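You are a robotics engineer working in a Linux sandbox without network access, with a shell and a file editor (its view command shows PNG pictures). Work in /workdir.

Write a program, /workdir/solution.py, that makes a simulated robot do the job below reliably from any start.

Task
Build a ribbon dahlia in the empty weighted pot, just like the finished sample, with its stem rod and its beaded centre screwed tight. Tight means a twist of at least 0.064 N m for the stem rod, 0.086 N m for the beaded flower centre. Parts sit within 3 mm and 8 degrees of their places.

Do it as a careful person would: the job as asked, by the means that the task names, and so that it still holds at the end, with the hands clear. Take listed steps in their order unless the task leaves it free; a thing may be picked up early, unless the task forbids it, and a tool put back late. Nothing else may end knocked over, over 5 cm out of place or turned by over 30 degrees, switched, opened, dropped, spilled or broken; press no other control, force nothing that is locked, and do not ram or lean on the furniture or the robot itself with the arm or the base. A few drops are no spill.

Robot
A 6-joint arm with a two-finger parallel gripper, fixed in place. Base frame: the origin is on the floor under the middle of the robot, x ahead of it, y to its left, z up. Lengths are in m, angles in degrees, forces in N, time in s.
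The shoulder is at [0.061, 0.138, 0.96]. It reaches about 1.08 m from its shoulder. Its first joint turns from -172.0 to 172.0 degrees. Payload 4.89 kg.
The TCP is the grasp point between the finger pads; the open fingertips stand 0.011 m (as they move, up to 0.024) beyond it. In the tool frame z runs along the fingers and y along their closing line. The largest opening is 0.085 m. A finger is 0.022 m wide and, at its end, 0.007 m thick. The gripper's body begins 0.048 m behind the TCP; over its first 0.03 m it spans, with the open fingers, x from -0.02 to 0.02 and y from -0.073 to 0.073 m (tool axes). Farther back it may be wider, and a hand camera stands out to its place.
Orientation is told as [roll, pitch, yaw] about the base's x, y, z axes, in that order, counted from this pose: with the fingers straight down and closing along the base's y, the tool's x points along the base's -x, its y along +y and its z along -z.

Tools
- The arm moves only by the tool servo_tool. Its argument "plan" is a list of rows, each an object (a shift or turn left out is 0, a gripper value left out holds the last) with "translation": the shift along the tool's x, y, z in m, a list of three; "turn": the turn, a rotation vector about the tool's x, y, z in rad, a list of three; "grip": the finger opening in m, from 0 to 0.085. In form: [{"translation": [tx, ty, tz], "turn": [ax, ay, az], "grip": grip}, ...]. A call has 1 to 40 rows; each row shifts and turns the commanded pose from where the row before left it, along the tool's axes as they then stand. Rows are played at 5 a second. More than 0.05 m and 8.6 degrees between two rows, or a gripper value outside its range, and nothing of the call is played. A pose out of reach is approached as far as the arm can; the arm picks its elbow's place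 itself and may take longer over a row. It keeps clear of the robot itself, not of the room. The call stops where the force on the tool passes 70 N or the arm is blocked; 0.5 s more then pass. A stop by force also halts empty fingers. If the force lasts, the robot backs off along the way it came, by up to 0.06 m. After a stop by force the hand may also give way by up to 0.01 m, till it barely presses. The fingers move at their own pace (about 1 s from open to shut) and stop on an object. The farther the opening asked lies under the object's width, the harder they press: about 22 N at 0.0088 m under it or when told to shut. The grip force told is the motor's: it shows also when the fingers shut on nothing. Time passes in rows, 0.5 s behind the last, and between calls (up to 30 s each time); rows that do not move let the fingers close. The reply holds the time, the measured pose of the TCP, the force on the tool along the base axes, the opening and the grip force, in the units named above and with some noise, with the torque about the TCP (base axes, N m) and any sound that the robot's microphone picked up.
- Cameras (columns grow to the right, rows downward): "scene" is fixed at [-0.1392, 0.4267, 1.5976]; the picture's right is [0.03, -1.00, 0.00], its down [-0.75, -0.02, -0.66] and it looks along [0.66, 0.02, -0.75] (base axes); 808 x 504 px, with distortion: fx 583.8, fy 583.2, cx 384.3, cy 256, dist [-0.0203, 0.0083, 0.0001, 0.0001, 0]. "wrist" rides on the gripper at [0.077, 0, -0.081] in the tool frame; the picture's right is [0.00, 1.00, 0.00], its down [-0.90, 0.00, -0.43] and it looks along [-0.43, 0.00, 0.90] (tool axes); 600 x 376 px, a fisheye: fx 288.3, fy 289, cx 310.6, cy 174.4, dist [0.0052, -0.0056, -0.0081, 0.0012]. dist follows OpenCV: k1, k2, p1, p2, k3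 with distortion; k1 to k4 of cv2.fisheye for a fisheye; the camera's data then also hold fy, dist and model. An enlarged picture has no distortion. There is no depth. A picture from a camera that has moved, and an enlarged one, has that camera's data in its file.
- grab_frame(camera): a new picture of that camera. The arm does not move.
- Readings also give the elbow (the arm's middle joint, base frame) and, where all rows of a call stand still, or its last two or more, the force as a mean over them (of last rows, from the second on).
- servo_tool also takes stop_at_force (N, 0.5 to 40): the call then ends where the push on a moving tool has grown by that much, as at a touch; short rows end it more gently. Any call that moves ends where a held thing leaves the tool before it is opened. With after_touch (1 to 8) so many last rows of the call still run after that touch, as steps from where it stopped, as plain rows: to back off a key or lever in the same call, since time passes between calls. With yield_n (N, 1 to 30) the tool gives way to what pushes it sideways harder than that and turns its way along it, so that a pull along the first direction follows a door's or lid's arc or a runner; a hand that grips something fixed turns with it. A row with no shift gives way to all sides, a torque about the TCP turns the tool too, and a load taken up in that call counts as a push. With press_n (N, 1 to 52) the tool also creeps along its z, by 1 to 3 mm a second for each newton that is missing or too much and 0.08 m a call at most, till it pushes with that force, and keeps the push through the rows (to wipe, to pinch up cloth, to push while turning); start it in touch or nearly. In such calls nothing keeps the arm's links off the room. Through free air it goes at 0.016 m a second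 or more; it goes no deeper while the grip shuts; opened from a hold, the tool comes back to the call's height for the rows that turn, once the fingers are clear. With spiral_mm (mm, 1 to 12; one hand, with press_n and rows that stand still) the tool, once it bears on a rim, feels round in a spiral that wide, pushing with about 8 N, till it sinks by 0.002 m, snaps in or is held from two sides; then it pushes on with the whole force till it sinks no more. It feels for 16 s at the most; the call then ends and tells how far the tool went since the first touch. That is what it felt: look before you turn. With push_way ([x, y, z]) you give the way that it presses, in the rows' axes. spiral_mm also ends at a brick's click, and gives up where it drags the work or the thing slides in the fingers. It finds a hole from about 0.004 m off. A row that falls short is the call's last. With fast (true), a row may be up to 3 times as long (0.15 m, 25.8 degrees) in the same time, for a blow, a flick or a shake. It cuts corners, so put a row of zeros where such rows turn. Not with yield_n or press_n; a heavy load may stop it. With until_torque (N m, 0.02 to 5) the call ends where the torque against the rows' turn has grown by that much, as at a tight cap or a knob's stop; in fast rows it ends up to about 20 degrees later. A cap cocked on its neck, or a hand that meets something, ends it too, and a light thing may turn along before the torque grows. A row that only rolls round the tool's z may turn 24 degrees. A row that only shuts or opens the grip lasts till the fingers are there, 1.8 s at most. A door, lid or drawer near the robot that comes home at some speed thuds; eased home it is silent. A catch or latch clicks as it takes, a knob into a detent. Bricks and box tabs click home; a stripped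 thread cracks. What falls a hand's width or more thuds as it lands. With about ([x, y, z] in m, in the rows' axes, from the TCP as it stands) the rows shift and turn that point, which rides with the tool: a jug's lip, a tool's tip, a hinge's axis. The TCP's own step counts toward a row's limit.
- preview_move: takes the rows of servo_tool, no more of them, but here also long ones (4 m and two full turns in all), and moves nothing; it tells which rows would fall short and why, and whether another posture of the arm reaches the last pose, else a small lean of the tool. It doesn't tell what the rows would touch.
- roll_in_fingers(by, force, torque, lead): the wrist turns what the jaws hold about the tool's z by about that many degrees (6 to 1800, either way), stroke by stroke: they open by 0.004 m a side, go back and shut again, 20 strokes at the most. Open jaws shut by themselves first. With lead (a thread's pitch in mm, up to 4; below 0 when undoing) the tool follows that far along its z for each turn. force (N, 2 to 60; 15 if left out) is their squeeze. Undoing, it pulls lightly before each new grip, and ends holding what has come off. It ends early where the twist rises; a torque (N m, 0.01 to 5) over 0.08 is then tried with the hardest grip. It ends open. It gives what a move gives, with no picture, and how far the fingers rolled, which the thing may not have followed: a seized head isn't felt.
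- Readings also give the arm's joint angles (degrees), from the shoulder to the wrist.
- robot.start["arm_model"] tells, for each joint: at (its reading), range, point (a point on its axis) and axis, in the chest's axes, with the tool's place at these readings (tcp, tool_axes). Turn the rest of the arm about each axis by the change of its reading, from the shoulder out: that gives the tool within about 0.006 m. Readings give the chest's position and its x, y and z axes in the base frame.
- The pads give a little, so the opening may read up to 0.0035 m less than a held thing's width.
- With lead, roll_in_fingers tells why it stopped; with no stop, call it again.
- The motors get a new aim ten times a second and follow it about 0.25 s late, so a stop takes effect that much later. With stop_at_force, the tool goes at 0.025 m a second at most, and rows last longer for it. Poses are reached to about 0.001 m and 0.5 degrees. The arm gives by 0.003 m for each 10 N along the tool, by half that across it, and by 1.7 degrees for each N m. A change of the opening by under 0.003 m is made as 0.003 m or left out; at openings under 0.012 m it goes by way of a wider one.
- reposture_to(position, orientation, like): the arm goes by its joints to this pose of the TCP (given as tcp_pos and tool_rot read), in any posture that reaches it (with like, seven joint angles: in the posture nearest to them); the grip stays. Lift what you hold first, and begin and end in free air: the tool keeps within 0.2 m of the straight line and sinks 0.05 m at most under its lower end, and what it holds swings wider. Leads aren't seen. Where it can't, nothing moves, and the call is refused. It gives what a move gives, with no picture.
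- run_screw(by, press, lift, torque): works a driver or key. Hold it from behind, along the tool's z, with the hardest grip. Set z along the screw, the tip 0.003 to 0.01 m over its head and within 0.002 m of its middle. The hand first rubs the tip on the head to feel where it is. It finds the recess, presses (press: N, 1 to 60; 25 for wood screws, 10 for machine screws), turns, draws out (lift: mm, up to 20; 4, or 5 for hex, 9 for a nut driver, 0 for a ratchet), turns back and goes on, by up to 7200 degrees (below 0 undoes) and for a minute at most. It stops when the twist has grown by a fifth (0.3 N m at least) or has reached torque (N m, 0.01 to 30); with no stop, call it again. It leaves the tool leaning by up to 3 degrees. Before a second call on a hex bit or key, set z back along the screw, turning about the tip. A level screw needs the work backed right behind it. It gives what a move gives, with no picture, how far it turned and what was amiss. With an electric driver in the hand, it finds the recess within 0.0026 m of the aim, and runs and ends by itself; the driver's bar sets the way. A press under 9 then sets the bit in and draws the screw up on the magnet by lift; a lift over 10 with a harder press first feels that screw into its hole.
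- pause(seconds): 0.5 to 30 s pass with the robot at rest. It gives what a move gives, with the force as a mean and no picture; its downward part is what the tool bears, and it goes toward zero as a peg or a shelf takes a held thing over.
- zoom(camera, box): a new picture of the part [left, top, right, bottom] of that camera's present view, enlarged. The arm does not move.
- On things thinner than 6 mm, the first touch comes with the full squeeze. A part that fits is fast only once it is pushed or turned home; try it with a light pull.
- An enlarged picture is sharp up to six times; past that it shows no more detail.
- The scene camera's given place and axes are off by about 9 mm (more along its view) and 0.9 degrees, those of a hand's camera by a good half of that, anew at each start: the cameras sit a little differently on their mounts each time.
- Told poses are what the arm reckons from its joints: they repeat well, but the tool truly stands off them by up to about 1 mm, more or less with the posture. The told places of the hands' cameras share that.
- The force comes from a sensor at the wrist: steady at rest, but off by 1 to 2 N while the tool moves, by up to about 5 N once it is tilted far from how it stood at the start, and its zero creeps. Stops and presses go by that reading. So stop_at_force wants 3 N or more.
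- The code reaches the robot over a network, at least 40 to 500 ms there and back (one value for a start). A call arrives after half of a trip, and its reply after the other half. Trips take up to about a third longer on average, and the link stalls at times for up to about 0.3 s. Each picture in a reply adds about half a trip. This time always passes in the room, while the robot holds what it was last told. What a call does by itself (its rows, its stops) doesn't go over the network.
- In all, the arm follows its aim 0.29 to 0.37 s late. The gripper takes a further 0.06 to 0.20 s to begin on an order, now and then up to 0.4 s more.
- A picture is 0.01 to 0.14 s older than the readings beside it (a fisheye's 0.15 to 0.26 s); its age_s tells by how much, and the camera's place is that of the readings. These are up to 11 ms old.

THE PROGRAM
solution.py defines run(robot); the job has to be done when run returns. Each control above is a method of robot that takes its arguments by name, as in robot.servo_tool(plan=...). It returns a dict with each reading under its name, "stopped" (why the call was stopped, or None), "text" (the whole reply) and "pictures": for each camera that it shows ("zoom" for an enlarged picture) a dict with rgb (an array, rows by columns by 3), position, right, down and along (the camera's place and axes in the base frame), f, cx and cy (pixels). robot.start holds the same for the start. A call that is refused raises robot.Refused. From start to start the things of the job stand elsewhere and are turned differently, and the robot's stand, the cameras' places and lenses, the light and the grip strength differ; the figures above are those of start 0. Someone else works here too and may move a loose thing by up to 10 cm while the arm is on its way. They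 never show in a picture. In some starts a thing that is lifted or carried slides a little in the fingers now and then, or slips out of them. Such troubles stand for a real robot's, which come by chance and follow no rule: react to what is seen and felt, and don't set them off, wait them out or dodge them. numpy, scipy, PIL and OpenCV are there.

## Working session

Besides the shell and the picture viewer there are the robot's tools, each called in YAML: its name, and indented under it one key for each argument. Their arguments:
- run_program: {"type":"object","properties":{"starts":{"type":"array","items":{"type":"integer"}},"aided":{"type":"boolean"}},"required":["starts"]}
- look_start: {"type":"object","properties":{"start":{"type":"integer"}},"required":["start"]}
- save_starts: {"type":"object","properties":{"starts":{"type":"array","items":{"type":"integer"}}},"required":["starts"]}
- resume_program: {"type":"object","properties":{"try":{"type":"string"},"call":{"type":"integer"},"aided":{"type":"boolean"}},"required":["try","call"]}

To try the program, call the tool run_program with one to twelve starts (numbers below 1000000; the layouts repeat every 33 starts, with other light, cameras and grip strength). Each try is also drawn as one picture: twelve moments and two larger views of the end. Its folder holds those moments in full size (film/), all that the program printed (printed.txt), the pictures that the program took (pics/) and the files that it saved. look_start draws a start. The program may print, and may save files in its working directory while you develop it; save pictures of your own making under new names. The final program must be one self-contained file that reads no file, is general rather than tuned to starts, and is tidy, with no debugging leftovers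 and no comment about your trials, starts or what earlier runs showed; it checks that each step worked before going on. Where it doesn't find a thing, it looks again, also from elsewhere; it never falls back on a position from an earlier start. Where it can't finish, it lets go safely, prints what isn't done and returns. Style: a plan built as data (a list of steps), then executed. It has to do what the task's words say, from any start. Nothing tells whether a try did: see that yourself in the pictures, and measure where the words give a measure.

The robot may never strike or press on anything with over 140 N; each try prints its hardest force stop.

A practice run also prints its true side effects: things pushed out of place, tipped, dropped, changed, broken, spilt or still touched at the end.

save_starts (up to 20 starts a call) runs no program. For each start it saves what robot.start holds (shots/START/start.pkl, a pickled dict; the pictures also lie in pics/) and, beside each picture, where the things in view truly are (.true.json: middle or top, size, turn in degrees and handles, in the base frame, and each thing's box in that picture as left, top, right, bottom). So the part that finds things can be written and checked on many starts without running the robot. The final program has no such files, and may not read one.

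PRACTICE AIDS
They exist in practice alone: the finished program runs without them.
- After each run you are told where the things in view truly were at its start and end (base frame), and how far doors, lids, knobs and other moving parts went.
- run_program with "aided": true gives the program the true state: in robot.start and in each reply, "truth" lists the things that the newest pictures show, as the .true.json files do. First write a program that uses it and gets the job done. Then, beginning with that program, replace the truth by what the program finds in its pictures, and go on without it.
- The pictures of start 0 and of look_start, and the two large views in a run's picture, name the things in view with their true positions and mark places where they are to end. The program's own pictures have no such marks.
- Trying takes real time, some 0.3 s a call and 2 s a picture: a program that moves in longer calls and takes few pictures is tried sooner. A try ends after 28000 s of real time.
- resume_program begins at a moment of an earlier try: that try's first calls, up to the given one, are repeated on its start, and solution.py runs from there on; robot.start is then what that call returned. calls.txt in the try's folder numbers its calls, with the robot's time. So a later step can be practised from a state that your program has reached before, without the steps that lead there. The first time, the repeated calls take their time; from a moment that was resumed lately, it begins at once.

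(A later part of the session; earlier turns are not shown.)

```bash
cd /workdir && cat dev/h_collect.py dev/data.py dev/t_spot.py dev/t_cal.py dev/mont.py
```

```text
import pickle, json
def keep(store, tag, v): store.append((tag, {k:x for k,x in v.picture.items()}, v.tool.p, v.tool.R))
def run(robot):
    arm=Arm(robot); cam=HandCamera(robot,arm); sp=Space(arm,0.779); S=[]; T={}
    class Spy:
        def __getattr__(s,n):
            def f(**k):
                o=getattr(robot,n)(**k)
                for t in o.get('truth') or []: T[(t['name'],round(t['centre'][0],2),round(t['centre'][1],2))]=t
                return o
            return f
    cam.robot=Spy()
    bs=[44+d for d in (-36,-12,12,36)]
    if bearing_of(arm.pose.p)>44: bs=bs[::-1]
    for b in bs:
        p=level(SHOULDER)+0.63*toward(b)+1.23*UP
        sp.travel(Pose(p,facing(b,6)),0.085)
        keep(S,'wide',cam.wide()); keep(S,'survey',cam.zoom([170,0,450,280]))
    things=list(T.values()); pot=np.array([t for t in things if t['name']=='weighted pot'][0]['centre'])+0.026*UP
    sp.put('sample',pot+0.25*toward(30),0.14,1.01); sp.put('pot',pot,0.055,0.812)
    rod=[t for t in things if t['name']=='stem rod'][0]; sp.put('rod',rod['centre'],0.01,0.955)
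    for i,t in enumerate(things):
        if t['name'] not in('stem rod','weighted pot','stem parts board'): sp.put(i,t['centre'],t['size'][0]/2,t['foot_top_z'][1])
    h=heading(pot)
    for turned,lean,side,loc in [(0,0,0,(0,0,0.16)),(-110,0,0,(0,0,0.06)),(-55,0,0,(0,0.04,0.13)),(0,0,0,(0,0,0.05)),(55,0,0,(0,-0.04,0.13)),(110,0,0,(0,0,0.06)),(0,28,0,(0,0,0.09)),(0,5,22,(0,0,0.09)),(0,5,-22,(0,0,0.09))]:
        ch=[placing(np.array(loc),pot,turn(toward(h),side)@turn(toward(h+90),-lean-e)@facing(h+turned)) for e in (0,5,10,15)]
        try: sp.travel(sp.best(ch,0.085,0.003))
        except Trouble as e: print('calib',turned,lean,side,e); continue
        keep(S,'calib',cam.close_up(pot,0.035))
        if (turned,lean,loc[2])==(0,0,0.16): keep(S,'sample',cam.zoom([170,96,450,376]))
    keep(S,'potwide',cam.wide())
    things.sort(key=lambda t:bearing_of(t['centre']))
    for t in things:
        if t['name'] in('weighted pot','stem parts board'): continue
        P=np.array(t['centre']); pts=P+0.006*UP; d=0.08; m=0.03
        if t['name']=='stem rod': pts=[P+0.092*UP,P-0.075*UP]; P=P+0.092*UP; d=0.05; m=0.02
        for k,turned in enumerate((-35,35)):
            try: sp.travel(sp.best(viewpoints(P,d,turned),0.085))
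            except Trouble as e: print(t['name'],e); continue
            if k==0: keep(S,('near',t['name'],t['centre']),cam.wide())
            keep(S,('part',t['name'],t['centre']),cam.close_up(pts,m))
    pickle.dump((S,things,robot.start['pictures']),open('data.pkl','wb'))
    print('done',arm.robot.pause(seconds=0.5)['time'])
import pickle,numpy as np,glob,os,sys
def load_src(*names):
    g={'__name__':'__main__'}
    src=''.join(open(f).read() for f in sorted(glob.glob('/workdir/src/*.py')) if not names or os.path.basename(f)[0] in names)
    open('/tmp/cat_src.py','w').write(src)
    exec(compile(src,'/tmp/cat_src.py','exec'),g); return g
RUNS={17:'015_start17',**{s:f'016_start{s}' for s in (0,5,8,18,22,27,31,32)}}
def data(s): return pickle.load(open(f'/workdir/runs/{RUNS[s]}/data.pkl','rb'))
def sheet(imgs,out,cols,size,labels=None):
    from PIL import Image,ImageDraw
    h=int(size*max(i.shape[0]/i.shape[1] for i in imgs)); rows=(len(imgs)+cols-1)//cols
    im=Image.new('RGB',(cols*size,rows*h))
    for i,a in enumerate(imgs):
        a=Image.fromarray(np.ascontiguousarray(a)); a=a.resize((size,int(a.size[1]*size/a.size[0])),Image.LANCZOS)
        if labels: ImageDraw.Draw(a).text((3,3),str(labels[i]),fill=(255,255,0))
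        im.paste(a,((i%cols)*size,(i//cols)*h))
    im.save(out)
from data import *
import time
globals().update(load_src())
for s in RUNS:
    S,things,_=data(s); out=[]; t0=time.time()
    maps=[ColourMap(View(p,Pose(tp,tR),np.zeros(6))) for tag,p,tp,tR in S if tag in('survey','wide')][2:6]
    for k in KINDS+(None,):
        name='weighted pot' if k is None else {'beaded centre':'beaded flower centre'}.get(k.name,k.name)
        T=[np.array(t['centre']) for t in things if t['name']==name]; c=[]
        for cm in maps:
            mid=level(cm.view.eye)+0.25*unit(level(cm.view.axes[:,2]))+UP*(0.812 if k is None else 0.789)
            c+=cm.spots('clay' if k is None else k.colour,POT_SHARES if k is None else k.shares,mid,0.45)
        c=[x for x in sorted(c,key=lambda x:x[0]) if norm(level(x[1]-SHOULDER))<1.15]
        tr=[min([m for m,p in c if norm(level(p-t))<0.02],default=9) for t in T]
        fa=[(round(m,2),np.round(p[:2],2).tolist()) for m,p in c if all(norm(level(p-t))>0.025 for t in T)][:1]
        out.append('%s %s/%s'%(name[:8],np.round(max(tr),2),fa[0][0] if fa else '-')+(str(fa[0][1]) if fa and (fa[0][0]<max(tr)+0.03 or k is None) else ''))
    print(s,' | '.join(out),'%.1fs'%(time.time()-t0))
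from data import *
import time
globals().update(load_src())
INSERT=Shape(rims=((0.008,0),(0.004,0)))
def draw(v,shape,pl,rad=0.014,size=300):
    c=v.pixels(pl.top); h=rad*v.scale(pl.top); k=size/(2*h)
    M=np.array([[k,0,size/2-k*c[0]],[0,k,size/2-k*c[1]]]); im=cv2.warpAffine(v.rgb,M,(size,size),flags=cv2.INTER_CUBIC)
    for p in drawn(shape,pl,v)[1]:
        q=M@[*p,1]; cv2.circle(im,(int(q[0]*16),int(q[1]*16)),12,(0,255,255),-1,cv2.LINE_AA,4)
    return im
def calib(s,show=None):
    S,things,_=data(s); pot=np.array([t for t in things if t['name']=='weighted pot'][0]['centre'])+0.026*UP
    sg=[];q=[]
    for tag,p,tp,tR in S:
        if tag!='calib': continue
        v=View(p,Pose(tp,tR),np.zeros(6)); g=Placed(pot,UP)
        pl,su=locate([v],INSERT,[g],0.02,near_to(g,0.02,0.5)); sg.append((v,v.pixels(pl.top))); q.append(round(su,2))
        if show is not None: show.append(draw(v,INSERT,pl))
    m,P,r=measured_mount(sg,pot)
    if show is not None: print(s,np.round(m[:3]*1e3,1),np.round(np.degrees(m[3:]),2),np.round((P-pot)*1e3,1),round(r*1e3,3),q)
    return m,P
if __name__=='__main__':
    im=[];M={}
    for s in RUNS: t=time.time(); M[s]=calib(s,im)
    print(time.time()-t); pickle.dump(M,open('mounts.pkl','wb'))
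    sheet(im[:27],'../view/a.png',9,210)
import sys
from PIL import Image, ImageDraw
def mont(files,out,cols=3,size=500,rot=0):
    rows=(len(files)+cols-1)//cols
    im=Image.new('RGB',(cols*size,rows*size))
    for i,f in enumerate(files):
        a=Image.open(f).convert('RGB')
        if rot: a=a.rotate(rot)
        s=size/max(a.size); a=a.resize((int(a.size[0]*s),int(a.size[1]*s)),Image.LANCZOS)
        ImageDraw.Draw(a).text((3,3),f.split('/')[-1],fill=(255,255,0))
        im.paste(a,((i%cols)*size,(i//cols)*size))
    im.save(out)
if __name__=='__main__':
    mont(sys.argv[5:],sys.argv[1],int(sys.argv[2]),int(sys.argv[3]),int(sys.argv[4]))
```

View /workdir/start0/pics/000_scene.png

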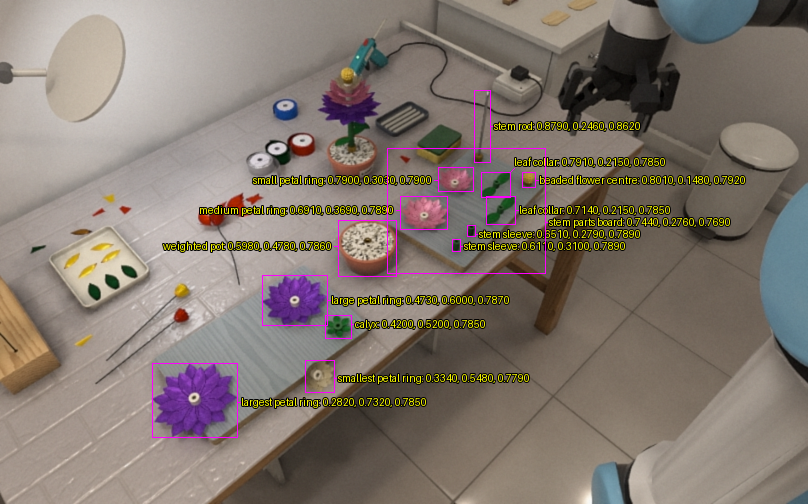

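View /workdir/start0/pics/000_wrist.png

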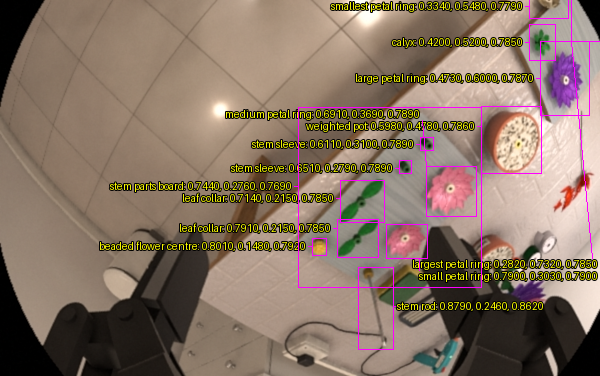

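```bash
cd /workdir && cat dev/lay.py dev/m1.py dev/base0.py; cat shots/0/pics/*scene*.true.json | head -60; ls shots/0 shots/0/pics runs/013_start2 runs/012_start2 runs/011_start2
```

```text
import json,numpy as np
def truth(s):
    T=[]
    for c in ('scene','wrist'):
        for t in json.load(open(f'/workdir/shots/{s}/pics/000_{c}.true.json'))['things']:
            if not any(u['name']==t['name'] and u['centre']==t['centre'] for u in T): T.append(t)
    return T
if __name__=='__main__':
  for s in range(33):
    T=truth(s); d={}
    for t in T: d.setdefault(t['name'],[]).append(t)
    def f(n):
        if n not in d: return '   -   '.ljust(22)
        t=d[n][0]; c=t['centre']; return f"{c[0]:.2f},{c[1]:.2f},{c[2]:.3f} {t['tilt']:2d}".ljust(21)
    b=d.get('stem parts board',[{'yaw':0}])[0]
    print(f'{s:2d}',f('weighted pot')[:10],f('stem parts board')[:10],int(b['yaw']),f('stem rod')[:10],'|',f('calyx'),f('largest petal ring'),f('large petal ring'),f('smallest petal ring'),len(T))
import numpy as np, cv2, time, pickle
from scipy.spatial.transform import Rotation as Rot
UP=np.array([0,0,1.]); R0=np.diag([-1.,1.,-1.])
def unit(v): return v/np.linalg.norm(v)
def turn(axis,deg): return Rot.from_rotvec(unit(np.asarray(axis,float))*np.radians(deg)).as_matrix()
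def rpy2R(r): return Rot.from_euler('xyz',r,degrees=True).as_matrix()@R0
def hand(yaw,lean=0): return rpy2R([0,-lean,yaw])
def heading(P):
    d=np.hypot(P[0]-0.06,P[1]); return np.degrees(np.arctan2(P[1],P[0]-0.06)-np.arcsin(0.133/d))
def stretch(p,R):
    W=p-0.242*R[:,2]-[0.06,0,0.96]; q=np.arctan2(W[1],W[0])-np.arcsin(0.133/np.hypot(W[0],W[1]))
    n=np.array([-np.sin(q),np.cos(q),0]); a=unit(np.cross(R[:,2],n))
    return np.linalg.norm(W-0.1*a-0.133*n)
class Arm:
    def __init__(s,robot):
        s.r=robot; s.upd(robot.start); s.sync(); s.w=robot.start['pictures'].get('wrist') or robot.grab_frame(camera='wrist')['pictures']['wrist']
    def upd(s,o):
        s.last=o; s.p=np.array(o['tcp_pos']); s.R=rpy2R(o['tool_rot']); s.F=np.array(o['ft_force']); s.T=np.array(o['ft_torque']); return o
    def sync(s): s.cp=s.p.copy(); s.cR=s.R.copy()
    def rows(s,p,R,step=0.045,ang=8.0):
        rv=Rot.from_matrix(s.cR.T@R).as_rotvec(); d=p-s.cp
        n=max(1,int(np.ceil(np.linalg.norm(d)/step)),int(np.ceil(np.degrees(np.linalg.norm(rv))/ang)))
        out=[]; Rc=s.cR; dR=Rot.from_rotvec(rv/n).as_matrix()
        for i in range(n):
            out.append({'translation':(Rc.T@(d/n)).tolist(),'turn':(rv/n).tolist()}); Rc=Rc@dR
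        s.cp,s.cR=p.copy(),R.copy()
        return out
    def play(s,rows,**kw):
        for i in range(0,len(rows),40):
            o=s.upd(s.r.servo_tool(plan=rows[i:i+40],**kw))
            if o['stopped']: s.sync(); break
        return o
    def go(s,p,R=None,grip=None,step=0.045,ang=8.0,**kw):
        rows=s.rows(np.array(p,float),s.cR if R is None else R,step,ang)
        if grip is not None: rows[0]['grip']=grip
        return s.play(rows,**kw)
    def settle(s,p,R):
        p=np.array(p,float); o=s.go(p,R)
        for i in range(3):
            if np.abs(s.p-p).max()<0.00062 and np.abs(Rot.from_matrix(s.R@R.T).as_rotvec()).max()<0.005: break
            s.sync(); o=s.go(p,R)
        return o
    def grip(s,g): return s.play([{'grip':g}])
def save(name,pic):
    pickle.dump(pic,open(name+'.pkl','wb')); cv2.imwrite(name+'.png',pic['rgb'][:,:,::-1])
def project(pic,P):
    P=np.atleast_2d(P)-pic['position']
    x,y,z=P@pic['right'],P@pic['down'],P@pic['along']
    m=pic.get('model'); fy=pic.get('fy',pic['f'])
    if m=='fisheye':
        r=np.hypot(x,y); th=np.arctan2(r,z); k=pic['dist']
        td=th*(1+k[0]*th**2+k[1]*th**4+k[2]*th**6+k[3]*th**8); s=td/np.maximum(r,1e-9)
        u,v=x*s,y*s
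    else:
        u,v=x/z,y/z
        if m=='radial':
            k=pic['dist']; r2=u*u+v*v; g=1+k[0]*r2+k[1]*r2**2+k[4]*r2**3
            u,v=u*g+2*k[2]*u*v+k[3]*(r2+2*u*u),v*g+k[2]*(r2+2*v*v)+2*k[3]*u*v
    return np.stack([pic['cx']+pic['f']*u,pic['cy']+fy*v],1)
def wrist_now(a):
    w=a.w; p0=np.array(a.r.start['tcp_pos']); Rs=rpy2R(a.r.start['tool_rot'])
    d=dict(w); M=a.R@Rs.T
    d['position']=a.p+M@(w['position']-p0)
    for k in ('right','down','along'): d[k]=M@w[k]
    return d
def zoom_on(a,P,rad,name=None):
    w=wrist_now(a); c=project(w,P)[0]; h=w['f']*rad/np.linalg.norm(P-w['position'])
    o=a.r.zoom(camera='wrist',box=[float(max(0,c[0]-h)),float(max(0,c[1]-h)),float(min(600,c[0]+h)),float(min(376,c[1]+h))])
    if name: save(name,o['pictures']['zoom'])
    print(name,o['text'])
    return o['pictures']['zoom']
CAM=np.array([0.077,0,-0.081]); AL=np.array([-0.43,0,0.903])
def aim(P,R,dist): return P-R@(CAM+AL*dist)
def brief(tag,o):
    extra=[l for l in o['text'].split('\n') if not l.startswith(('time','tcp_pos','tool_rot','ft_','grip_width','finger_force','joint','elbow','chest'))]
    print(tag,o['time'],o['tcp_pos'],o['tool_rot'],'F',o['ft_force'],'T',o['ft_torque'],'g',o['grip_width'],o['finger_force'],o['stopped'],extra)
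def truth(a,name,P=None):
    o=a.r.grab_frame(camera='wrist')
    r=[t for t in o['truth'] if t['name']==name]
    print('   truth',r); return r
import numpy as np, cv2, time, pickle
from scipy.spatial.transform import Rotation as Rot
R0=np.diag([-1.,1.,-1.])
def rpy2R(r): return Rot.from_euler('xyz',r,degrees=True).as_matrix()@R0
def R2rpy(R): return Rot.from_matrix(R@R0).as_euler('xyz',degrees=True)
def down(yaw): return rpy2R([0,0,yaw])
class Arm:
    def __init__(s,robot):
        s.r=robot; s.last=robot.start; s.n=0
        s.p=np.array(s.last['tcp_pos']); s.R=rpy2R(s.last['tool_rot'])
    def upd(s,o):
        s.last=o; s.p=np.array(o['tcp_pos']); s.R=rpy2R(o['tool_rot']); return o
    def rows(s,p,R,step=0.045,ang=8.0,p0=None,R0_=None):
        p0=s.p if p0 is None else p0; Ra=s.R if R0_ is None else R0_
        rv=Rot.from_matrix(Ra.T@R).as_rotvec()
        n=max(1,int(np.ceil(np.linalg.norm(p-p0)/step)),int(np.ceil(np.degrees(np.linalg.norm(rv))/ang)))
        out=[]; Rc=Ra.copy(); dR=Rot.from_rotvec(rv/n).as_matrix()
        for i in range(n):
            out.append({'translation':(Rc.T@((p-p0)/n)).tolist(),'turn':(rv/n).tolist()}); Rc=Rc@dR
        return out
    def go(s,p,R=None,grip=None,step=0.045,**kw):
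        p=np.array(p,float); R=s.R if R is None else R
        rows=s.rows(p,R,step)
        if grip is not None: rows[0]['grip']=grip
        for i in range(0,len(rows),40):
            o=s.upd(s.r.servo_tool(plan=rows[i:i+40],**kw))
        return o
    def grip(s,g):
        return s.upd(s.r.servo_tool(plan=[{'grip':g}]))
def save(name,pic):
    pickle.dump(pic,open(name+'.pkl','wb')); cv2.imwrite(name+'.png',pic['rgb'][:,:,::-1])
def project(pic,P):
    P=np.atleast_2d(P)-pic['position']
    x,y,z=P@pic['right'],P@pic['down'],P@pic['along']
    m=pic.get('model'); fy=pic.get('fy',pic['f'])
    if m=='fisheye':
        r=np.hypot(x,y); th=np.arctan2(r,z); k=pic['dist']
        td=th*(1+k[0]*th**2+k[1]*th**4+k[2]*th**6+k[3]*th**8); s=td/np.maximum(r,1e-9)
        u,v=x*s,y*s
    else:
        u,v=x/z,y/z
        if m=='radial':
            k=pic['dist']; r2=u*u+v*v; g=1+k[0]*r2+k[1]*r2**2+k[4]*r2**3
            u,v=u*g+2*k[2]*u*v+k[3]*(r2+2*u*u),v*g+k[2]*(r2+2*v*v)+2*k[3]*u*v
    return np.stack([pic['cx']+pic['f']*u,pic['cy']+fy*v],1)
def wrist_now(a):
    w=a.r.start['pictures']['wrist']; p0=np.array(a.r.start['tcp_pos']); Rs=rpy2R(a.r.start['tool_rot'])
    d=dict(w); M=a.R@Rs.T
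    d['position']=a.p+M@(w['position']-p0)
    for k in ('right','down','along'): d[k]=M@w[k]
    return d
def zoom_on(a,P,rad,name=None):
    w=wrist_now(a); c=project(w,P)[0]; h=w['f']*rad/np.linalg.norm(P-w['position'])
    o=a.r.zoom(camera='wrist',box=[float(max(0,c[0]-h)),float(max(0,c[1]-h)),float(min(600,c[0]+h)),float(min(376,c[1]+h))])
    if name: save(name,o['pictures']['zoom'])
    print(name,o['text'])
    return o['pictures']['zoom']
CAM=np.array([0.077,0,-0.081]); AL=np.array([-0.43,0,0.903])
def aim(P,R,dist): return P-R@(CAM+AL*dist)
def brief(tag,o):
    extra=[l for l in o['text'].split('\n') if not l.startswith(('time','tcp_pos','tool_rot','ft_','grip_width','finger_force','joint','elbow','chest'))]
    print(tag,o['time'],o['tcp_pos'],o['tool_rot'],'F',o['ft_force'],'T',o['ft_torque'],'g',o['grip_width'],o['finger_force'],o['stopped'],extra)
def truth(a,name,P=None):
    o=a.r.grab_frame(camera='wrist')
    r=[t for t in o['truth'] if t['name']==name]
    print('   truth',r); return r
{"time_s": 0.0, "things": [{"name": "weighted pot", "centre": [0.598, 0.478, 0.786], "size": [0.106, 0.106, 0.052], "yaw": -46.0, "tilt": 0, "foot_top_z": [0.76, 0.812], "box": [338, 220, 396, 276]}, {"name": "stem sleeve", "centre": [0.611, 0.31, 0.789], "size": [0.013, 0.013, 0.022], "yaw": -38.0, "tilt": 0, "foot_top_z": [0.778, 0.8], "box": [452, 239, 460, 251]}, {"name": "leaf collar", "centre": [0.714, 0.215, 0.785], "size": [0.104, 0.024, 0.014], "yaw": -38.0, "tilt": 0, "foot_top_z": [0.778, 0.792], "box": [486, 196, 515, 224]}, {"name": "stem sleeve", "centre": [0.651, 0.279, 0.789], "size": [0.013, 0.013, 0.022], "yaw": -38.0, "tilt": 0, "foot_top_z": [0.778, 0.8], "box": [467, 225, 475, 236]}, {"name": "leaf collar", "centre": [0.791, 0.215, 0.785], "size":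 [0.104, 0.024, 0.014], "yaw": -38.0, "tilt": 0, "foot_top_z": [0.778, 0.792], "box": [481, 172, 510, 197]}, {"name": "calyx", "centre": [0.42, 0.52, 0.785], "size": [0.048, 0.042, 0.015], "yaw": -47.0, "tilt": 0, "foot_top_z": [0.778, 0.793], "box": [325, 315, 351, 338]}, {"name": "largest petal ring", "centre": [0.282, 0.732, 0.785], "size": [0.132, 0.126, 0.013], "yaw": -124.0, "tilt": 0, "foot_top_z": [0.778, 0.791], "box": [152, 363, 237, 437]}, {"name": "large petal ring", "centre": [0.473, 0.6, 0.787], "size": [0.114, 0.108, 0.018], "yaw": -47.0, "tilt": 0, "foot_top_z": [0.778, 0.796], "box": [262, 275, 327, 325]}, {"name": "medium petal ring", "centre": [0.691, 0.369, 0.789], "size": [0.093, 0.095, 0.022], "yaw": -38.0, "tilt": 0, "foot_top_z": [0.778, 0.8], "box": [400, 196, 447, 229]}, {"name": "small petal ring", "centre": [0.79, 0.303, 0.79], "size": [0.076, 0.076, 0.024], "yaw": -38.0, "tilt": 0, "foot_top_z": [0.778, 0.802], "box": [438, 167, 473, 191]}, {"name": "smallest petal ring", "centre": [0.334, 0.548, 0.779], "size": [0.051, 0.053, 0.022], "yaw": 51.0, "tilt": 55, "foot_top_z": [0.75, 0.808], "box": [305, 360, 334, 392]}, {"name": "stem rod", "centre": [0.879, 0.246, 0.862], "size": [0.019, 0.019, 0.184], "yaw": -38.0, "tilt": 0, "foot_top_z": [0.77, 0.954], "box": [474, 90, 490, 162]}, {"name": "beaded flower centre", "centre": [0.801, 0.148, 0.792], "size": [0.025, 0.025, 0.028], "yaw": -38.0, "tilt": 0, "foot_top_z": [0.778, 0.806], "box": [522, 172, 535, 187]}, {"name": "stem parts board", "centre": [0.744, 0.276, 0.769], "size": [0.31, 0.19, 0.018], "yaw": -38.0, "tilt": 0, "foot_top_z": [0.76, 0.778], "box": [387, 148, 545, 273]}]}runs/011_start2:
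c0.pkl
c0.png
c1.pkl
c1.png
calls.txt
film
film.png
g0.pkl
g0.png
g1.pkl
g1.png
g2.pkl
g2.png
g3.pkl
g3.png
g4.pkl
g4.png
g5.pkl
g5.png
g6.pkl
g6.png
g7.pkl
g7.png
g8.pkl
g8.png
g9.pkl
g9.png
h0.pkl
h0.png
h1.pkl
h1.png
h2.pkl
h2.png
h3.pkl
h3.png
h4.pkl
h4.png
h5.pkl
h5.png
h6.pkl
h6.png
h7.pkl
h7.png
h8.pkl
h8.png
h9.pkl
h9.png
pics
printed.txt
solution.py

runs/012_start2:
calls.txt
film
film.png
k0.pkl
k0.png
k1.pkl
k1.png
k2.pkl
k2.png
k3.pkl
k3.png
k4.pkl
k4.png
k5.pkl
k5.png
k6.pkl
k6.png
k7.pkl
k7.png
k8.pkl
k8.png
pics
printed.txt
solution.py
x.pkl
x.png

runs/013_start2:
b0.pkl
b0.png
b1.pkl
b1.png
b2.pkl
b2.png
b3.pkl
b3.png
calls.txt
film
film.png
pics
printed.txt
solution.py

shots/0:
pics
start.pkl

shots/0/pics:
000_scene.json
000_scene.png
000_scene.true.json
000_wrist.json
000_wrist.png
000_wrist.true.json
```

```bash
cd /workdir/dev && python lay.py; cd /workdir; python dev/mont.py view/a.png 5 330 0 runs/011_start2/g?.png runs/011_start2/h?.png; cat runs/011_start2/solution.py | sed -n '/^def run/,$p'
```

```text
 0 0.60,0.48, 0.74,0.28, -38 0.88,0.25, | 0.42,0.52,0.785  0    0.28,0.73,0.785  0    0.47,0.60,0.787  0    0.33,0.55,0.779 55    14
 1 0.71,0.59,    -       0 0.97,0.32, | 0.47,0.66,0.785  0    0.45,0.81,0.785  0    0.59,0.73,0.787  0    0.38,0.70,0.776 47    13
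 2 0.59,0.51, 0.72,0.31, -46 0.85,0.26, | 0.41,0.48,0.785  0    0.27,0.77,0.785  0    0.50,0.60,0.787  0    0.43,0.69,0.789  0    14
 3 0.63,0.55,    -       0 0.89,0.28, | 0.41,0.56,0.785  0    0.31,0.80,0.785  0    0.51,0.67,0.787  0    0.36,0.65,0.789  0    13
 4 0.60,0.66,    -       0 0.85,0.40, | 0.35,0.69,0.785  0    0.28,0.91,0.785  0    0.44,0.77,0.787  0    0.32,0.77,0.789  0    13
 5 0.66,0.66,    -       0 0.93,0.39, | 0.49,0.64,0.785  0    0.36,0.91,0.785  0    0.56,0.76,0.787  0    0.40,0.69,0.789  0    13
 6 0.62,0.61,    -       0 0.90,0.35, | 0.37,0.66,0.785  0    0.30,0.88,0.785  0    0.47,0.73,0.787  0    0.33,0.73,0.789  0    13
 7 0.62,0.69,    -       0 0.90,0.41, | 0.34,0.76,0.785  0    0.33,0.93,0.785  0    0.47,0.80,0.787  0    0.24,0.81,0.777 56    13
 8 0.58,0.64,    -       0 0.88,0.39, | 0.41,0.60,0.770 23    0.36,0.86,0.785  0    0.44,0.73,0.787  0    0.30,0.69,0.780 63    13
 9 0.67,0.65,    -       0 0.93,0.40, | 0.48,0.67,0.785  0    0.31,0.87,0.785  0    0.49,0.83,0.787  0    0.43,0.73,0.789  0    13
10 0.68,0.52,    -       0 0.95,0.27, | 0.44,0.61,0.785  0    0.39,0.78,0.785  0    0.55,0.71,0.787  0    0.35,0.67,0.789  0    13
11 0.63,0.55,    -       0 0.89,0.25, | 0.24,0.69,0.785  0    0.34,0.74,0.785  0    0.51,0.65,0.787  0    0.36,0.58,0.789  0    13
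12 0.59,0.59,    -       0 0.90,0.32, | 0.42,0.62,0.785  0    0.35,0.88,0.785  0    0.51,0.70,0.787  0    0.37,0.70,0.789  0    14
13 0.55,0.62,    -       0 0.83,0.34, | 0.34,0.60,0.770 24    0.26,0.84,0.785  0    0.45,0.74,0.787  0    0.28,0.67,0.789  0    14
14 0.61,0.54,    -       0 0.88,0.27, | 0.40,0.56,0.785  0    0.34,0.78,0.785  0    0.48,0.67,0.787  0    0.29,0.67,0.789  0    14
15 0.58,0.66,    -       0 0.87,0.41, | 0.41,0.64,0.785  0    0.27,0.92,0.782 22    0.46,0.76,0.787  0    0.32,0.74,0.789  0    13
16 0.59,0.57, 0.73,0.36, -46 0.86,0.32, | 0.40,0.63,0.785  0    0.28,0.84,0.785  0    0.46,0.73,0.787  0    0.30,0.62,0.779 57    14
17 0.65,0.58,    -       0 0.93,0.33, | 0.34,0.65,0.769 11    0.33,0.90,0.781 21    0.43,0.78,0.787  0    0.28,0.73,0.777 56    13
18 0.54,0.68, 0.69,0.47, -43 0.82,0.43, | 0.24,0.73,0.767  0    0.30,0.92,0.785  0    0.39,0.79,0.787  0    0.19,0.80,0.777 52    14
19 0.58,0.64,    -       0 0.83,0.32, | 0.34,0.58,0.770 25    0.18,0.83,0.785  0    0.41,0.75,0.787  0    0.26,0.67,0.778 58    14
20 0.59,0.59, 0.72,0.34, -48 0.85,0.29, | 0.38,0.61,0.785  0    0.30,0.80,0.785  0    0.46,0.71,0.787  0    0.22,0.69,0.780 59    14
21 0.63,0.62,    -       0 0.93,0.38, | 0.42,0.65,0.785  0    0.35,0.86,0.785  0    0.51,0.73,0.787  0    0.39,0.73,0.789  0    13
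22 0.61,0.70,    -       0 0.89,0.44, | 0.36,0.71,0.785  0    0.24,0.87,0.785  0    0.44,0.79,0.787  0    0.36,0.91,0.789  0    13
23 0.60,0.61,    -       0 0.88,0.33, | 0.42,0.65,0.785  0    0.31,0.85,0.785  0    0.51,0.72,0.787  0    0.29,0.69,0.780 60    14
24 0.61,0.51,    -       0 0.91,0.29, | 0.39,0.54,0.785  0    0.34,0.75,0.785  0    0.54,0.65,0.787  0    0.30,0.61,0.779 57    13
25 0.70,0.62,    -       0 0.95,0.34, | 0.52,0.61,0.785  0    0.34,0.84,0.785  0    0.58,0.71,0.787  0    0.41,0.68,0.789  0    13
26 0.64,0.58,    -       0 0.89,0.29, | 0.35,0.83,0.785  0    0.29,0.74,0.785  0    0.48,0.63,0.787  0    0.37,0.62,0.789  0    14
27 0.58,0.58, 0.72,0.37, -42 0.86,0.33, | 0.38,0.66,0.785  0    0.23,0.81,0.783 23    0.49,0.69,0.787  0    0.31,0.62,0.775 36    14
28 0.61,0.68, 0.76,0.47, -52 0.89,0.41, | 0.45,0.69,0.785  0    0.33,0.93,0.785  0    0.50,0.80,0.787  0    0.37,0.71,0.778 57    14
29 0.63,0.57,    -       0 0.94,0.29, | 0.45,0.83,0.785  0    0.29,0.80,0.782 22    0.55,0.69,0.787  0    0.42,0.73,0.789  0    13
30 0.54,0.60,    -       0 0.84,0.33, | 0.37,0.83,0.785  0    0.24,0.85,0.784 24    0.46,0.72,0.787  0    0.32,0.65,0.789  0    13
31 0.54,0.57, 0.72,0.36, -39 0.85,0.33, | 0.33,0.59,0.769 13    0.22,0.81,0.785  0    0.43,0.71,0.787  0    0.31,0.69,0.789  0    14
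32 0.50,0.64, 0.59,0.40, -46 0.72,0.35, | 0.30,0.64,0.785  0    0.17,0.88,0.785  0    0.33,0.76,0.787  0    0.21,0.71,0.789  0    14
def run(robot):
    a=Arm(robot)
    pot=np.array([0.5918,0.5069,0.0]); h=heading(pot); L=35
    R=hand(h+25,L)
    tip=lambda P,R,d=0.021: np.array(P)-R[:,2]*d
    C=pot+[0,0,0.822]
    a.go(a.p+[0,0,0.0],R,grip=0.04)
    a.go(tip(C,R,0.08)+[0,0,0.15],R)
    a.go(tip(C,R,0.08),R)
    brief('at',a.settle(tip(C,R),R))
    zoom_on(a,C,0.03,'c0')
    brief('grip',a.grip(0))
    brief('press',a.go(tip(C-[0,0,0.004],R),R,step=0.002))
    zoom_on(a,C,0.03,'c1')
    for i in range(14):
        R=hand(h+25-(1 if i<8 else 3)*(i+1)+(0 if i<8 else 16),L)
        o=a.go(tip(C-[0,0,0.004],R),R); brief('t %.3f'%(tw(a)/np.cos(np.radians(L))),o)
        if i%3==1: truth(a,'stem rod');truth(a,'weighted pot')
    brief('rel',a.go(tip(C,R),R)); brief('open %.3f'%tw(a),a.grip(0.04)); print(tw(a))
    a.go(tip(C,R,0.08),R); a.go(tip(C,R,0.08)+[0,0,0.15],R)
    truth(a,'stem rod');truth(a,'weighted pot')
    parts=[('stem sleeve',[0.594,0.359],0.022),('leaf collar',[0.683,0.25],0.014),('stem sleeve',[0.628,0.322],0.022),('leaf collar',[0.759,0.24],0.014),('calyx',[0.407,0.481],0.015),
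      ('largest petal ring',[0.274,0.765],0.013),('large petal ring',[0.499,0.605],0.013),('medium petal ring',[0.681,0.405],0.013),('small petal ring',[0.77,0.327],0.013),('smallest petal ring',[0.429,0.688],0.013)]
    a.go([a.p[0],a.p[1],1.04],hand(h))
    for k,(name,xy,H) in enumerate(parts):
        P=np.array([xy[0],xy[1],0.778+H]); R=hand(heading(P))
        a.go([P[0],P[1],1.04],R,grip=0.024)
        a.go(P+[0,0,0.04],R); a.settle(P+[0,0,0.032],R)
        o=a.go(P+[0,0,0.024-(0.012 if H>0.02 else 0.007)],R,step=0.002,stop_at_force=3); brief(name+' down',o)
        brief('grip',a.grip(0))
        zoom_on(a,P,0.025,'g%d'%k)
        dz=a.p[2]-0.778
        brief('lift',a.go([P[0],P[1],1.04],R))
        R=hand(h)
        a.go([pot[0],pot[1],1.04],R)
        a.settle([pot[0],pot[1],0.988+0.003+dz],R)
        zoom_on(a,pot+[0,0,0.995],0.025,'h%d'%k)
        o=a.go([pot[0],pot[1],0.988-0.038],R,step=0.004,stop_at_force=3); brief('thread',o)
        brief('open',a.grip(0.024))
        a.go([pot[0],pot[1],1.04],R)
        o=robot.zoom(camera='scene',box=[330,100,530,300]); print([(t['name'],t['centre'],t['yaw'],t['tilt'],t['foot_top_z']) for t in o['truth'] if t['name'] in (name,'weighted pot')])
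```

View /workdir/view/a.png

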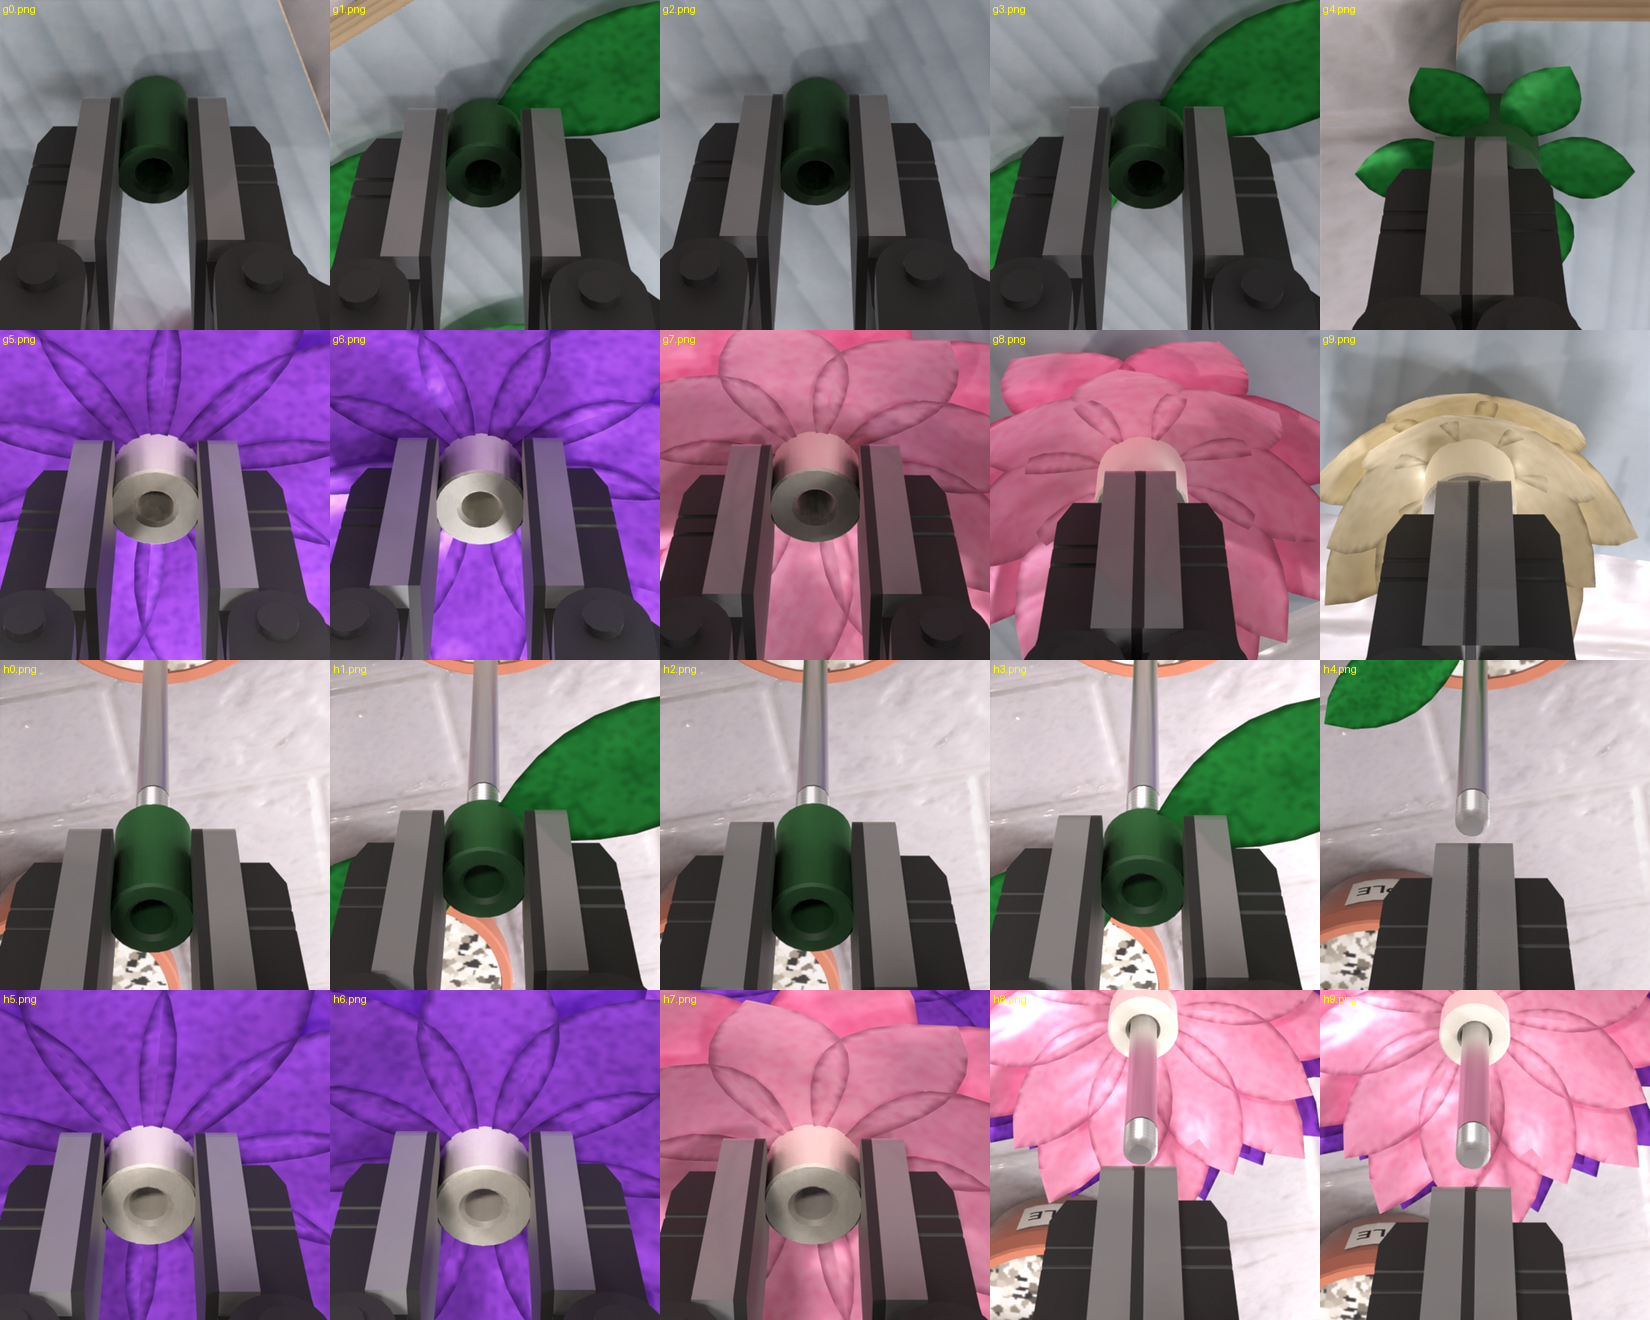

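```bash
cd /workdir; ls runs/006_start0; python dev/mont.py view/a.png 6 280 0 runs/012_start2/k?.png runs/013_start2/b?.png runs/006_start0/a*.png runs/011_start2/c?.png; cat runs/012_start2/solution.py | sed -n '/^def run/,$p';  cat runs/013_start2/solution.py | sed -n '/^def run/,$p'; cut -c1-230 runs/013_start2/printed.txt | grep -v "^b[0-9]\|^The\|^$" | head -70
```

```text
a0.pkl
a0.png
a1.pkl
a1.png
a2.pkl
a2.png
a3.pkl
a3.png
a4.pkl
a4.png
a5.pkl
a5.png
calls.txt
film
film.png
pics
printed.txt
solution.py
def run(robot):
    a=Arm(robot)
    def tr(name,P,fn):
        w=wrist_now(a); c=project(w,P)[0]; h=w['f']*0.045/np.linalg.norm(P-w['position'])
        o=robot.zoom(camera='wrist',box=[float(max(0,c[0]-h)),float(max(0,c[1]-h)),float(min(600,c[0]+h)),float(min(376,c[1]+h))]); save(fn,o['pictures']['zoom'])
        t=[t for t in o['truth'] if t['name']==name]
        print('    ',[(x['centre'],x['yaw'],x['tilt'],x['foot_top_z']) for x in t]); return t[0] if t else None
    T={t['name']:t for t in robot.start['truth']}
    k=0
    for name,W,yaws in (('calyx',0.06,(0,30,15)),('small petal ring',0.085,(0,22.5,11)),('smallest petal ring',0.066,(0,13,26))):
        t=T[name]
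        for dy in yaws:
            P=np.array(t['centre']); per={'calyx':60,'small petal ring':45,'smallest petal ring':360/7}[name]
            h=heading(P); y=h+(t['yaw']+90+dy-h+per/2)%per-per/2; R=hand(y)
            if dy==0: a.go([a.p[0],a.p[1],0.9]); a.go([P[0],P[1],0.9],R,grip=W)
            a.settle([P[0],P[1],0.835],R)
            o=a.go([P[0],P[1],0.778+0.005+(0.018 if W>0.08 else 0.022)],R,step=0.004,stop_at_force=4); brief('%s %s down'%(name,dy),o)
            z=a.p[2]
            brief('grip',a.grip(0))
            brief('lift',a.go([P[0],P[1],z+0.03],R,step=0.01))
            tr(name,P+[0,0,0.03],'k%d'%k); k+=1
            a.go([P[0],P[1],z+0.001],R,step=0.01); a.grip(W); a.go([P[0],P[1],0.84],R)
            t=tr(name,P,'x') or t
def run(robot):
    a=Arm(robot)
    pot=np.array([0.5918,0.5069,0.0]); h=heading(pot)
    P=np.array([0.76,0.171,0.792]); R=hand(heading(P))
    a.go([P[0],P[1],1.04],R,grip=0.04); a.go(P+[0,0,0.08],R); zoom_on(a,P,0.025,'b0')
    brief('at',a.settle([P[0],P[1],0.789+0.024],R)); brief('grip',a.grip(0)); zoom_on(a,P,0.025,'b1')
    dz=a.p[2]-0.778
    a.go([P[0],P[1],1.05],R); a.go([pot[0],pot[1],1.05],hand(h)); R=hand(h+140); a.go([pot[0],pot[1],1.05],R)
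    brief('over',a.settle([pot[0],pot[1],0.988+0.003+dz],R)); zoom_on(a,pot+[0,0,1.0],0.025,'b2')
    brief('touch',a.go([pot[0],pot[1],0.988-0.01+dz],R,step=0.001,stop_at_force=3)); print(dz)
    truth(a,'beaded flower centre')
    z=a.p[2]
    for i in range(11):
        o=stroke(a,pot,280,h,0,z,until_torque=0.12)
        truth(a,'beaded flower centre')
        if o['stopped']: truth(a,'stem rod');truth(a,'weighted pot')
        if not o['stopped']: z-=280/360*0.001
        back(a,pot,z,h,0,0.036)
    zoom_on(a,pot+[0,0,1.0],0.025,'b3')
at 146.6 [0.7604, 0.1711, 0.813] [0.2, 0.2, 2.9] F [0.0, 0.2, 0.4] T [-0.03, -0.02, 0.01] g 0.04 0.1 None []
grip 148.3 [0.7604, 0.1711, 0.8131] [-0.3, -0.1, 2.9] F [0.1, 0.3, 0.3] T [-0.07, 0.0, 0.0] g 0.0244 25.2 None ['mean force: [0.01, 0.2, 0.38]']
over 164.2 [0.5916, 0.5069, 1.0262] [-0.3, -0.1, 173.6] F [-0.1, -0.2, -0.1] T [0.03, -0.04, 0.01] g 0.0244 25.0 None []
touch 167.5 [0.5914, 0.5071, 1.0198] [-0.3, -0.1, 173.6] F [-1.5, -0.1, -0.1] T [-0.03, -0.03, 0.01] g 0.0244 24.8 stopped in row 8: the force on the tool changed by as much as was asked; the commanded pose now lies on the row's l
0.03510000000000002
   truth [{'name': 'beaded flower centre', 'centre': [0.592, 0.507, 0.999], 'size': [0.025, 0.025, 0.028], 'yaw': 124.0, 'tilt': 0, 'foot_top_z': [0.985, 1.013]}]
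  stroke 174.1 [0.5916, 0.5064, 1.019] [-0.1, -0.1, -107.3] tw 0.010 0.020 4.1 [-1.5, 0.0, 2.8] [0.06, 0.2, 0.02] 0.0244 
   truth [{'name': 'beaded flower centre', 'centre': [0.592, 0.507, 0.998], 'size': [0.025, 0.025, 0.028], 'yaw': -157.0, 'tilt': 0, 'foot_top_z': [0.984, 1.012]}]
  stroke 185.7 [0.592, 0.507, 1.0193] [0.0, 0.1, -106.8] tw 0.010 0.020 5.9 [-0.6, 1.5, 4.1] [0.04, -0.01, 0.02] 0.0244 
   truth [{'name': 'beaded flower centre', 'centre': [0.592, 0.506, 0.997], 'size': [0.025, 0.025, 0.028], 'yaw': -77.0, 'tilt': 0, 'foot_top_z': [0.983, 1.011]}]
  stroke 197.4 [0.5919, 0.5071, 1.0183] [0.1, 0.1, -107.0] tw -0.010 0.020 5.8 [-0.6, -0.4, 3.5] [-0.06, -0.03, 0.02] 0.0244 
   truth [{'name': 'beaded flower centre', 'centre': [0.592, 0.507, 0.997], 'size': [0.025, 0.025, 0.028], 'yaw': 3.0, 'tilt': 0, 'foot_top_z': [0.982, 1.011]}]
  stroke 209.1 [0.592, 0.5072, 1.0176] [0.1, 0.0, -106.8] tw 0.010 0.010 6.0 [-0.7, 0.6, 3.9] [0.1, 0.05, 0.01] 0.024 
   truth [{'name': 'beaded flower centre', 'centre': [0.592, 0.507, 0.996], 'size': [0.025, 0.025, 0.028], 'yaw': 83.0, 'tilt': 0, 'foot_top_z': [0.982, 1.01]}]
  stroke 220.8 [0.5922, 0.5069, 1.0163] [0.1, 0.0, -106.9] tw 0.020 0.010 4.1 [-0.9, -0.7, 3.7] [-0.01, -0.03, 0.01] 0.0244 
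   truth [{'name': 'beaded flower centre', 'centre': [0.592, 0.507, 0.995], 'size': [0.025, 0.025, 0.028], 'yaw': 163.0, 'tilt': 0, 'foot_top_z': [0.981, 1.009]}]
  stroke 232.7 [0.5919, 0.5073, 1.0152] [0.2, 0.1, -106.9] tw -0.000 0.010 4.4 [-0.3, 0.1, 3.6] [-0.06, -0.06, 0.01] 0.024 
   truth [{'name': 'beaded flower centre', 'centre': [0.592, 0.507, 0.994], 'size': [0.025, 0.025, 0.028], 'yaw': -117.0, 'tilt': 0, 'foot_top_z': [0.98, 1.008]}]
  stroke 244.2 [0.5921, 0.5072, 1.0149] [0.0, 0.0, -106.8] tw 0.010 0.020 6.2 [-1.3, 1.1, 3.8] [0.04, -0.07, 0.02] 0.0244 
   truth [{'name': 'beaded flower centre', 'centre': [0.592, 0.507, 0.993], 'size': [0.025, 0.025, 0.028], 'yaw': -37.0, 'tilt': 0, 'foot_top_z': [0.979, 1.007]}]
  stroke 255.2 [0.5917, 0.5071, 1.0141] [0.0, 0.0, -35.8] tw 0.010 -0.110 6.0 [0.7, 0.3, 0.5] [-0.02, -0.03, -0.11] 0.0244 stopped in row 12: the torque grew by the amount a
   truth [{'name': 'beaded flower centre', 'centre': [0.592, 0.507, 0.993], 'size': [0.025, 0.025, 0.028], 'yaw': 117.0, 'tilt': 0, 'foot_top_z': [0.979, 1.007]}]
   truth [{'name': 'stem rod', 'centre': [0.592, 0.507, 0.896], 'size': [0.019, 0.019, 0.184], 'yaw': 121.0, 'tilt': 0, 'foot_top_z': [0.804, 0.988]}]
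   truth [{'name': 'weighted pot', 'centre': [0.592, 0.507, 0.786], 'size': [0.106, 0.106, 0.052], 'yaw': -47.0, 'tilt': 0, 'foot_top_z': [0.76, 0.812]}]
  stroke 265.1 [0.5916, 0.507, 1.0136] [0.0, -0.1, 155.4] tw 0.010 -0.050 3.5 [-0.2, -0.2, 1.2] [0.03, -0.06, -0.05] 0.0244 stopped in row 3: the torque grew by the amount as
   truth [{'name': 'beaded flower centre', 'centre': [0.592, 0.507, 0.993], 'size': [0.025, 0.025, 0.028], 'yaw': 111.0, 'tilt': 0, 'foot_top_z': [0.979, 1.007]}]
   truth [{'name': 'stem rod', 'centre': [0.592, 0.507, 0.896], 'size': [0.019, 0.019, 0.184], 'yaw': 109.0, 'tilt': 0, 'foot_top_z': [0.804, 0.988]}]
   truth [{'name': 'weighted pot', 'centre': [0.592, 0.507, 0.786], 'size': [0.106, 0.106, 0.052], 'yaw': -61.0, 'tilt': 0, 'foot_top_z': [0.76, 0.812]}]
  stroke 275.6 [0.5915, 0.5067, 1.0146] [-0.2, -0.1, 158.3] tw -0.000 -0.050 5.8 [0.1, 0.3, -0.1] [0.0, -0.06, -0.05] 0.0244 stopped in row 3: the torque grew by the amount as
   truth [{'name': 'beaded flower centre', 'centre': [0.592, 0.507, 0.993], 'size': [0.025, 0.025, 0.028], 'yaw': 106.0, 'tilt': 0, 'foot_top_z': [0.979, 1.007]}]
   truth [{'name': 'stem rod', 'centre': [0.592, 0.507, 0.896], 'size': [0.019, 0.019, 0.184], 'yaw': 105.0, 'tilt': 0, 'foot_top_z': [0.804, 0.988]}]
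   truth [{'name': 'weighted pot', 'centre': [0.592, 0.507, 0.786], 'size': [0.106, 0.106, 0.052], 'yaw': -64.0, 'tilt': 0, 'foot_top_z': [0.76, 0.812]}]
  stroke 286.0 [0.5917, 0.5066, 1.0149] [0.0, 0.2, 163.2] tw 0.000 -0.110 5.7 [0.0, 0.2, 0.2] [0.0, -0.06, -0.11] 0.0244 stopped in row 3: the torque grew by the amount as
   truth [{'name': 'beaded flower centre', 'centre': [0.592, 0.507, 0.993], 'size': [0.025, 0.025, 0.028], 'yaw': 100.0, 'tilt': 0, 'foot_top_z': [0.979, 1.007]}]
   truth [{'name': 'stem rod', 'centre': [0.592, 0.507, 0.896], 'size': [0.019, 0.019, 0.184], 'yaw': 104.0, 'tilt': 0, 'foot_top_z': [0.804, 0.988]}]
   truth [{'name': 'weighted pot', 'centre': [0.592, 0.507, 0.786], 'size': [0.106, 0.106, 0.052], 'yaw': -64.0, 'tilt': 0, 'foot_top_z': [0.76, 0.812]}]
```

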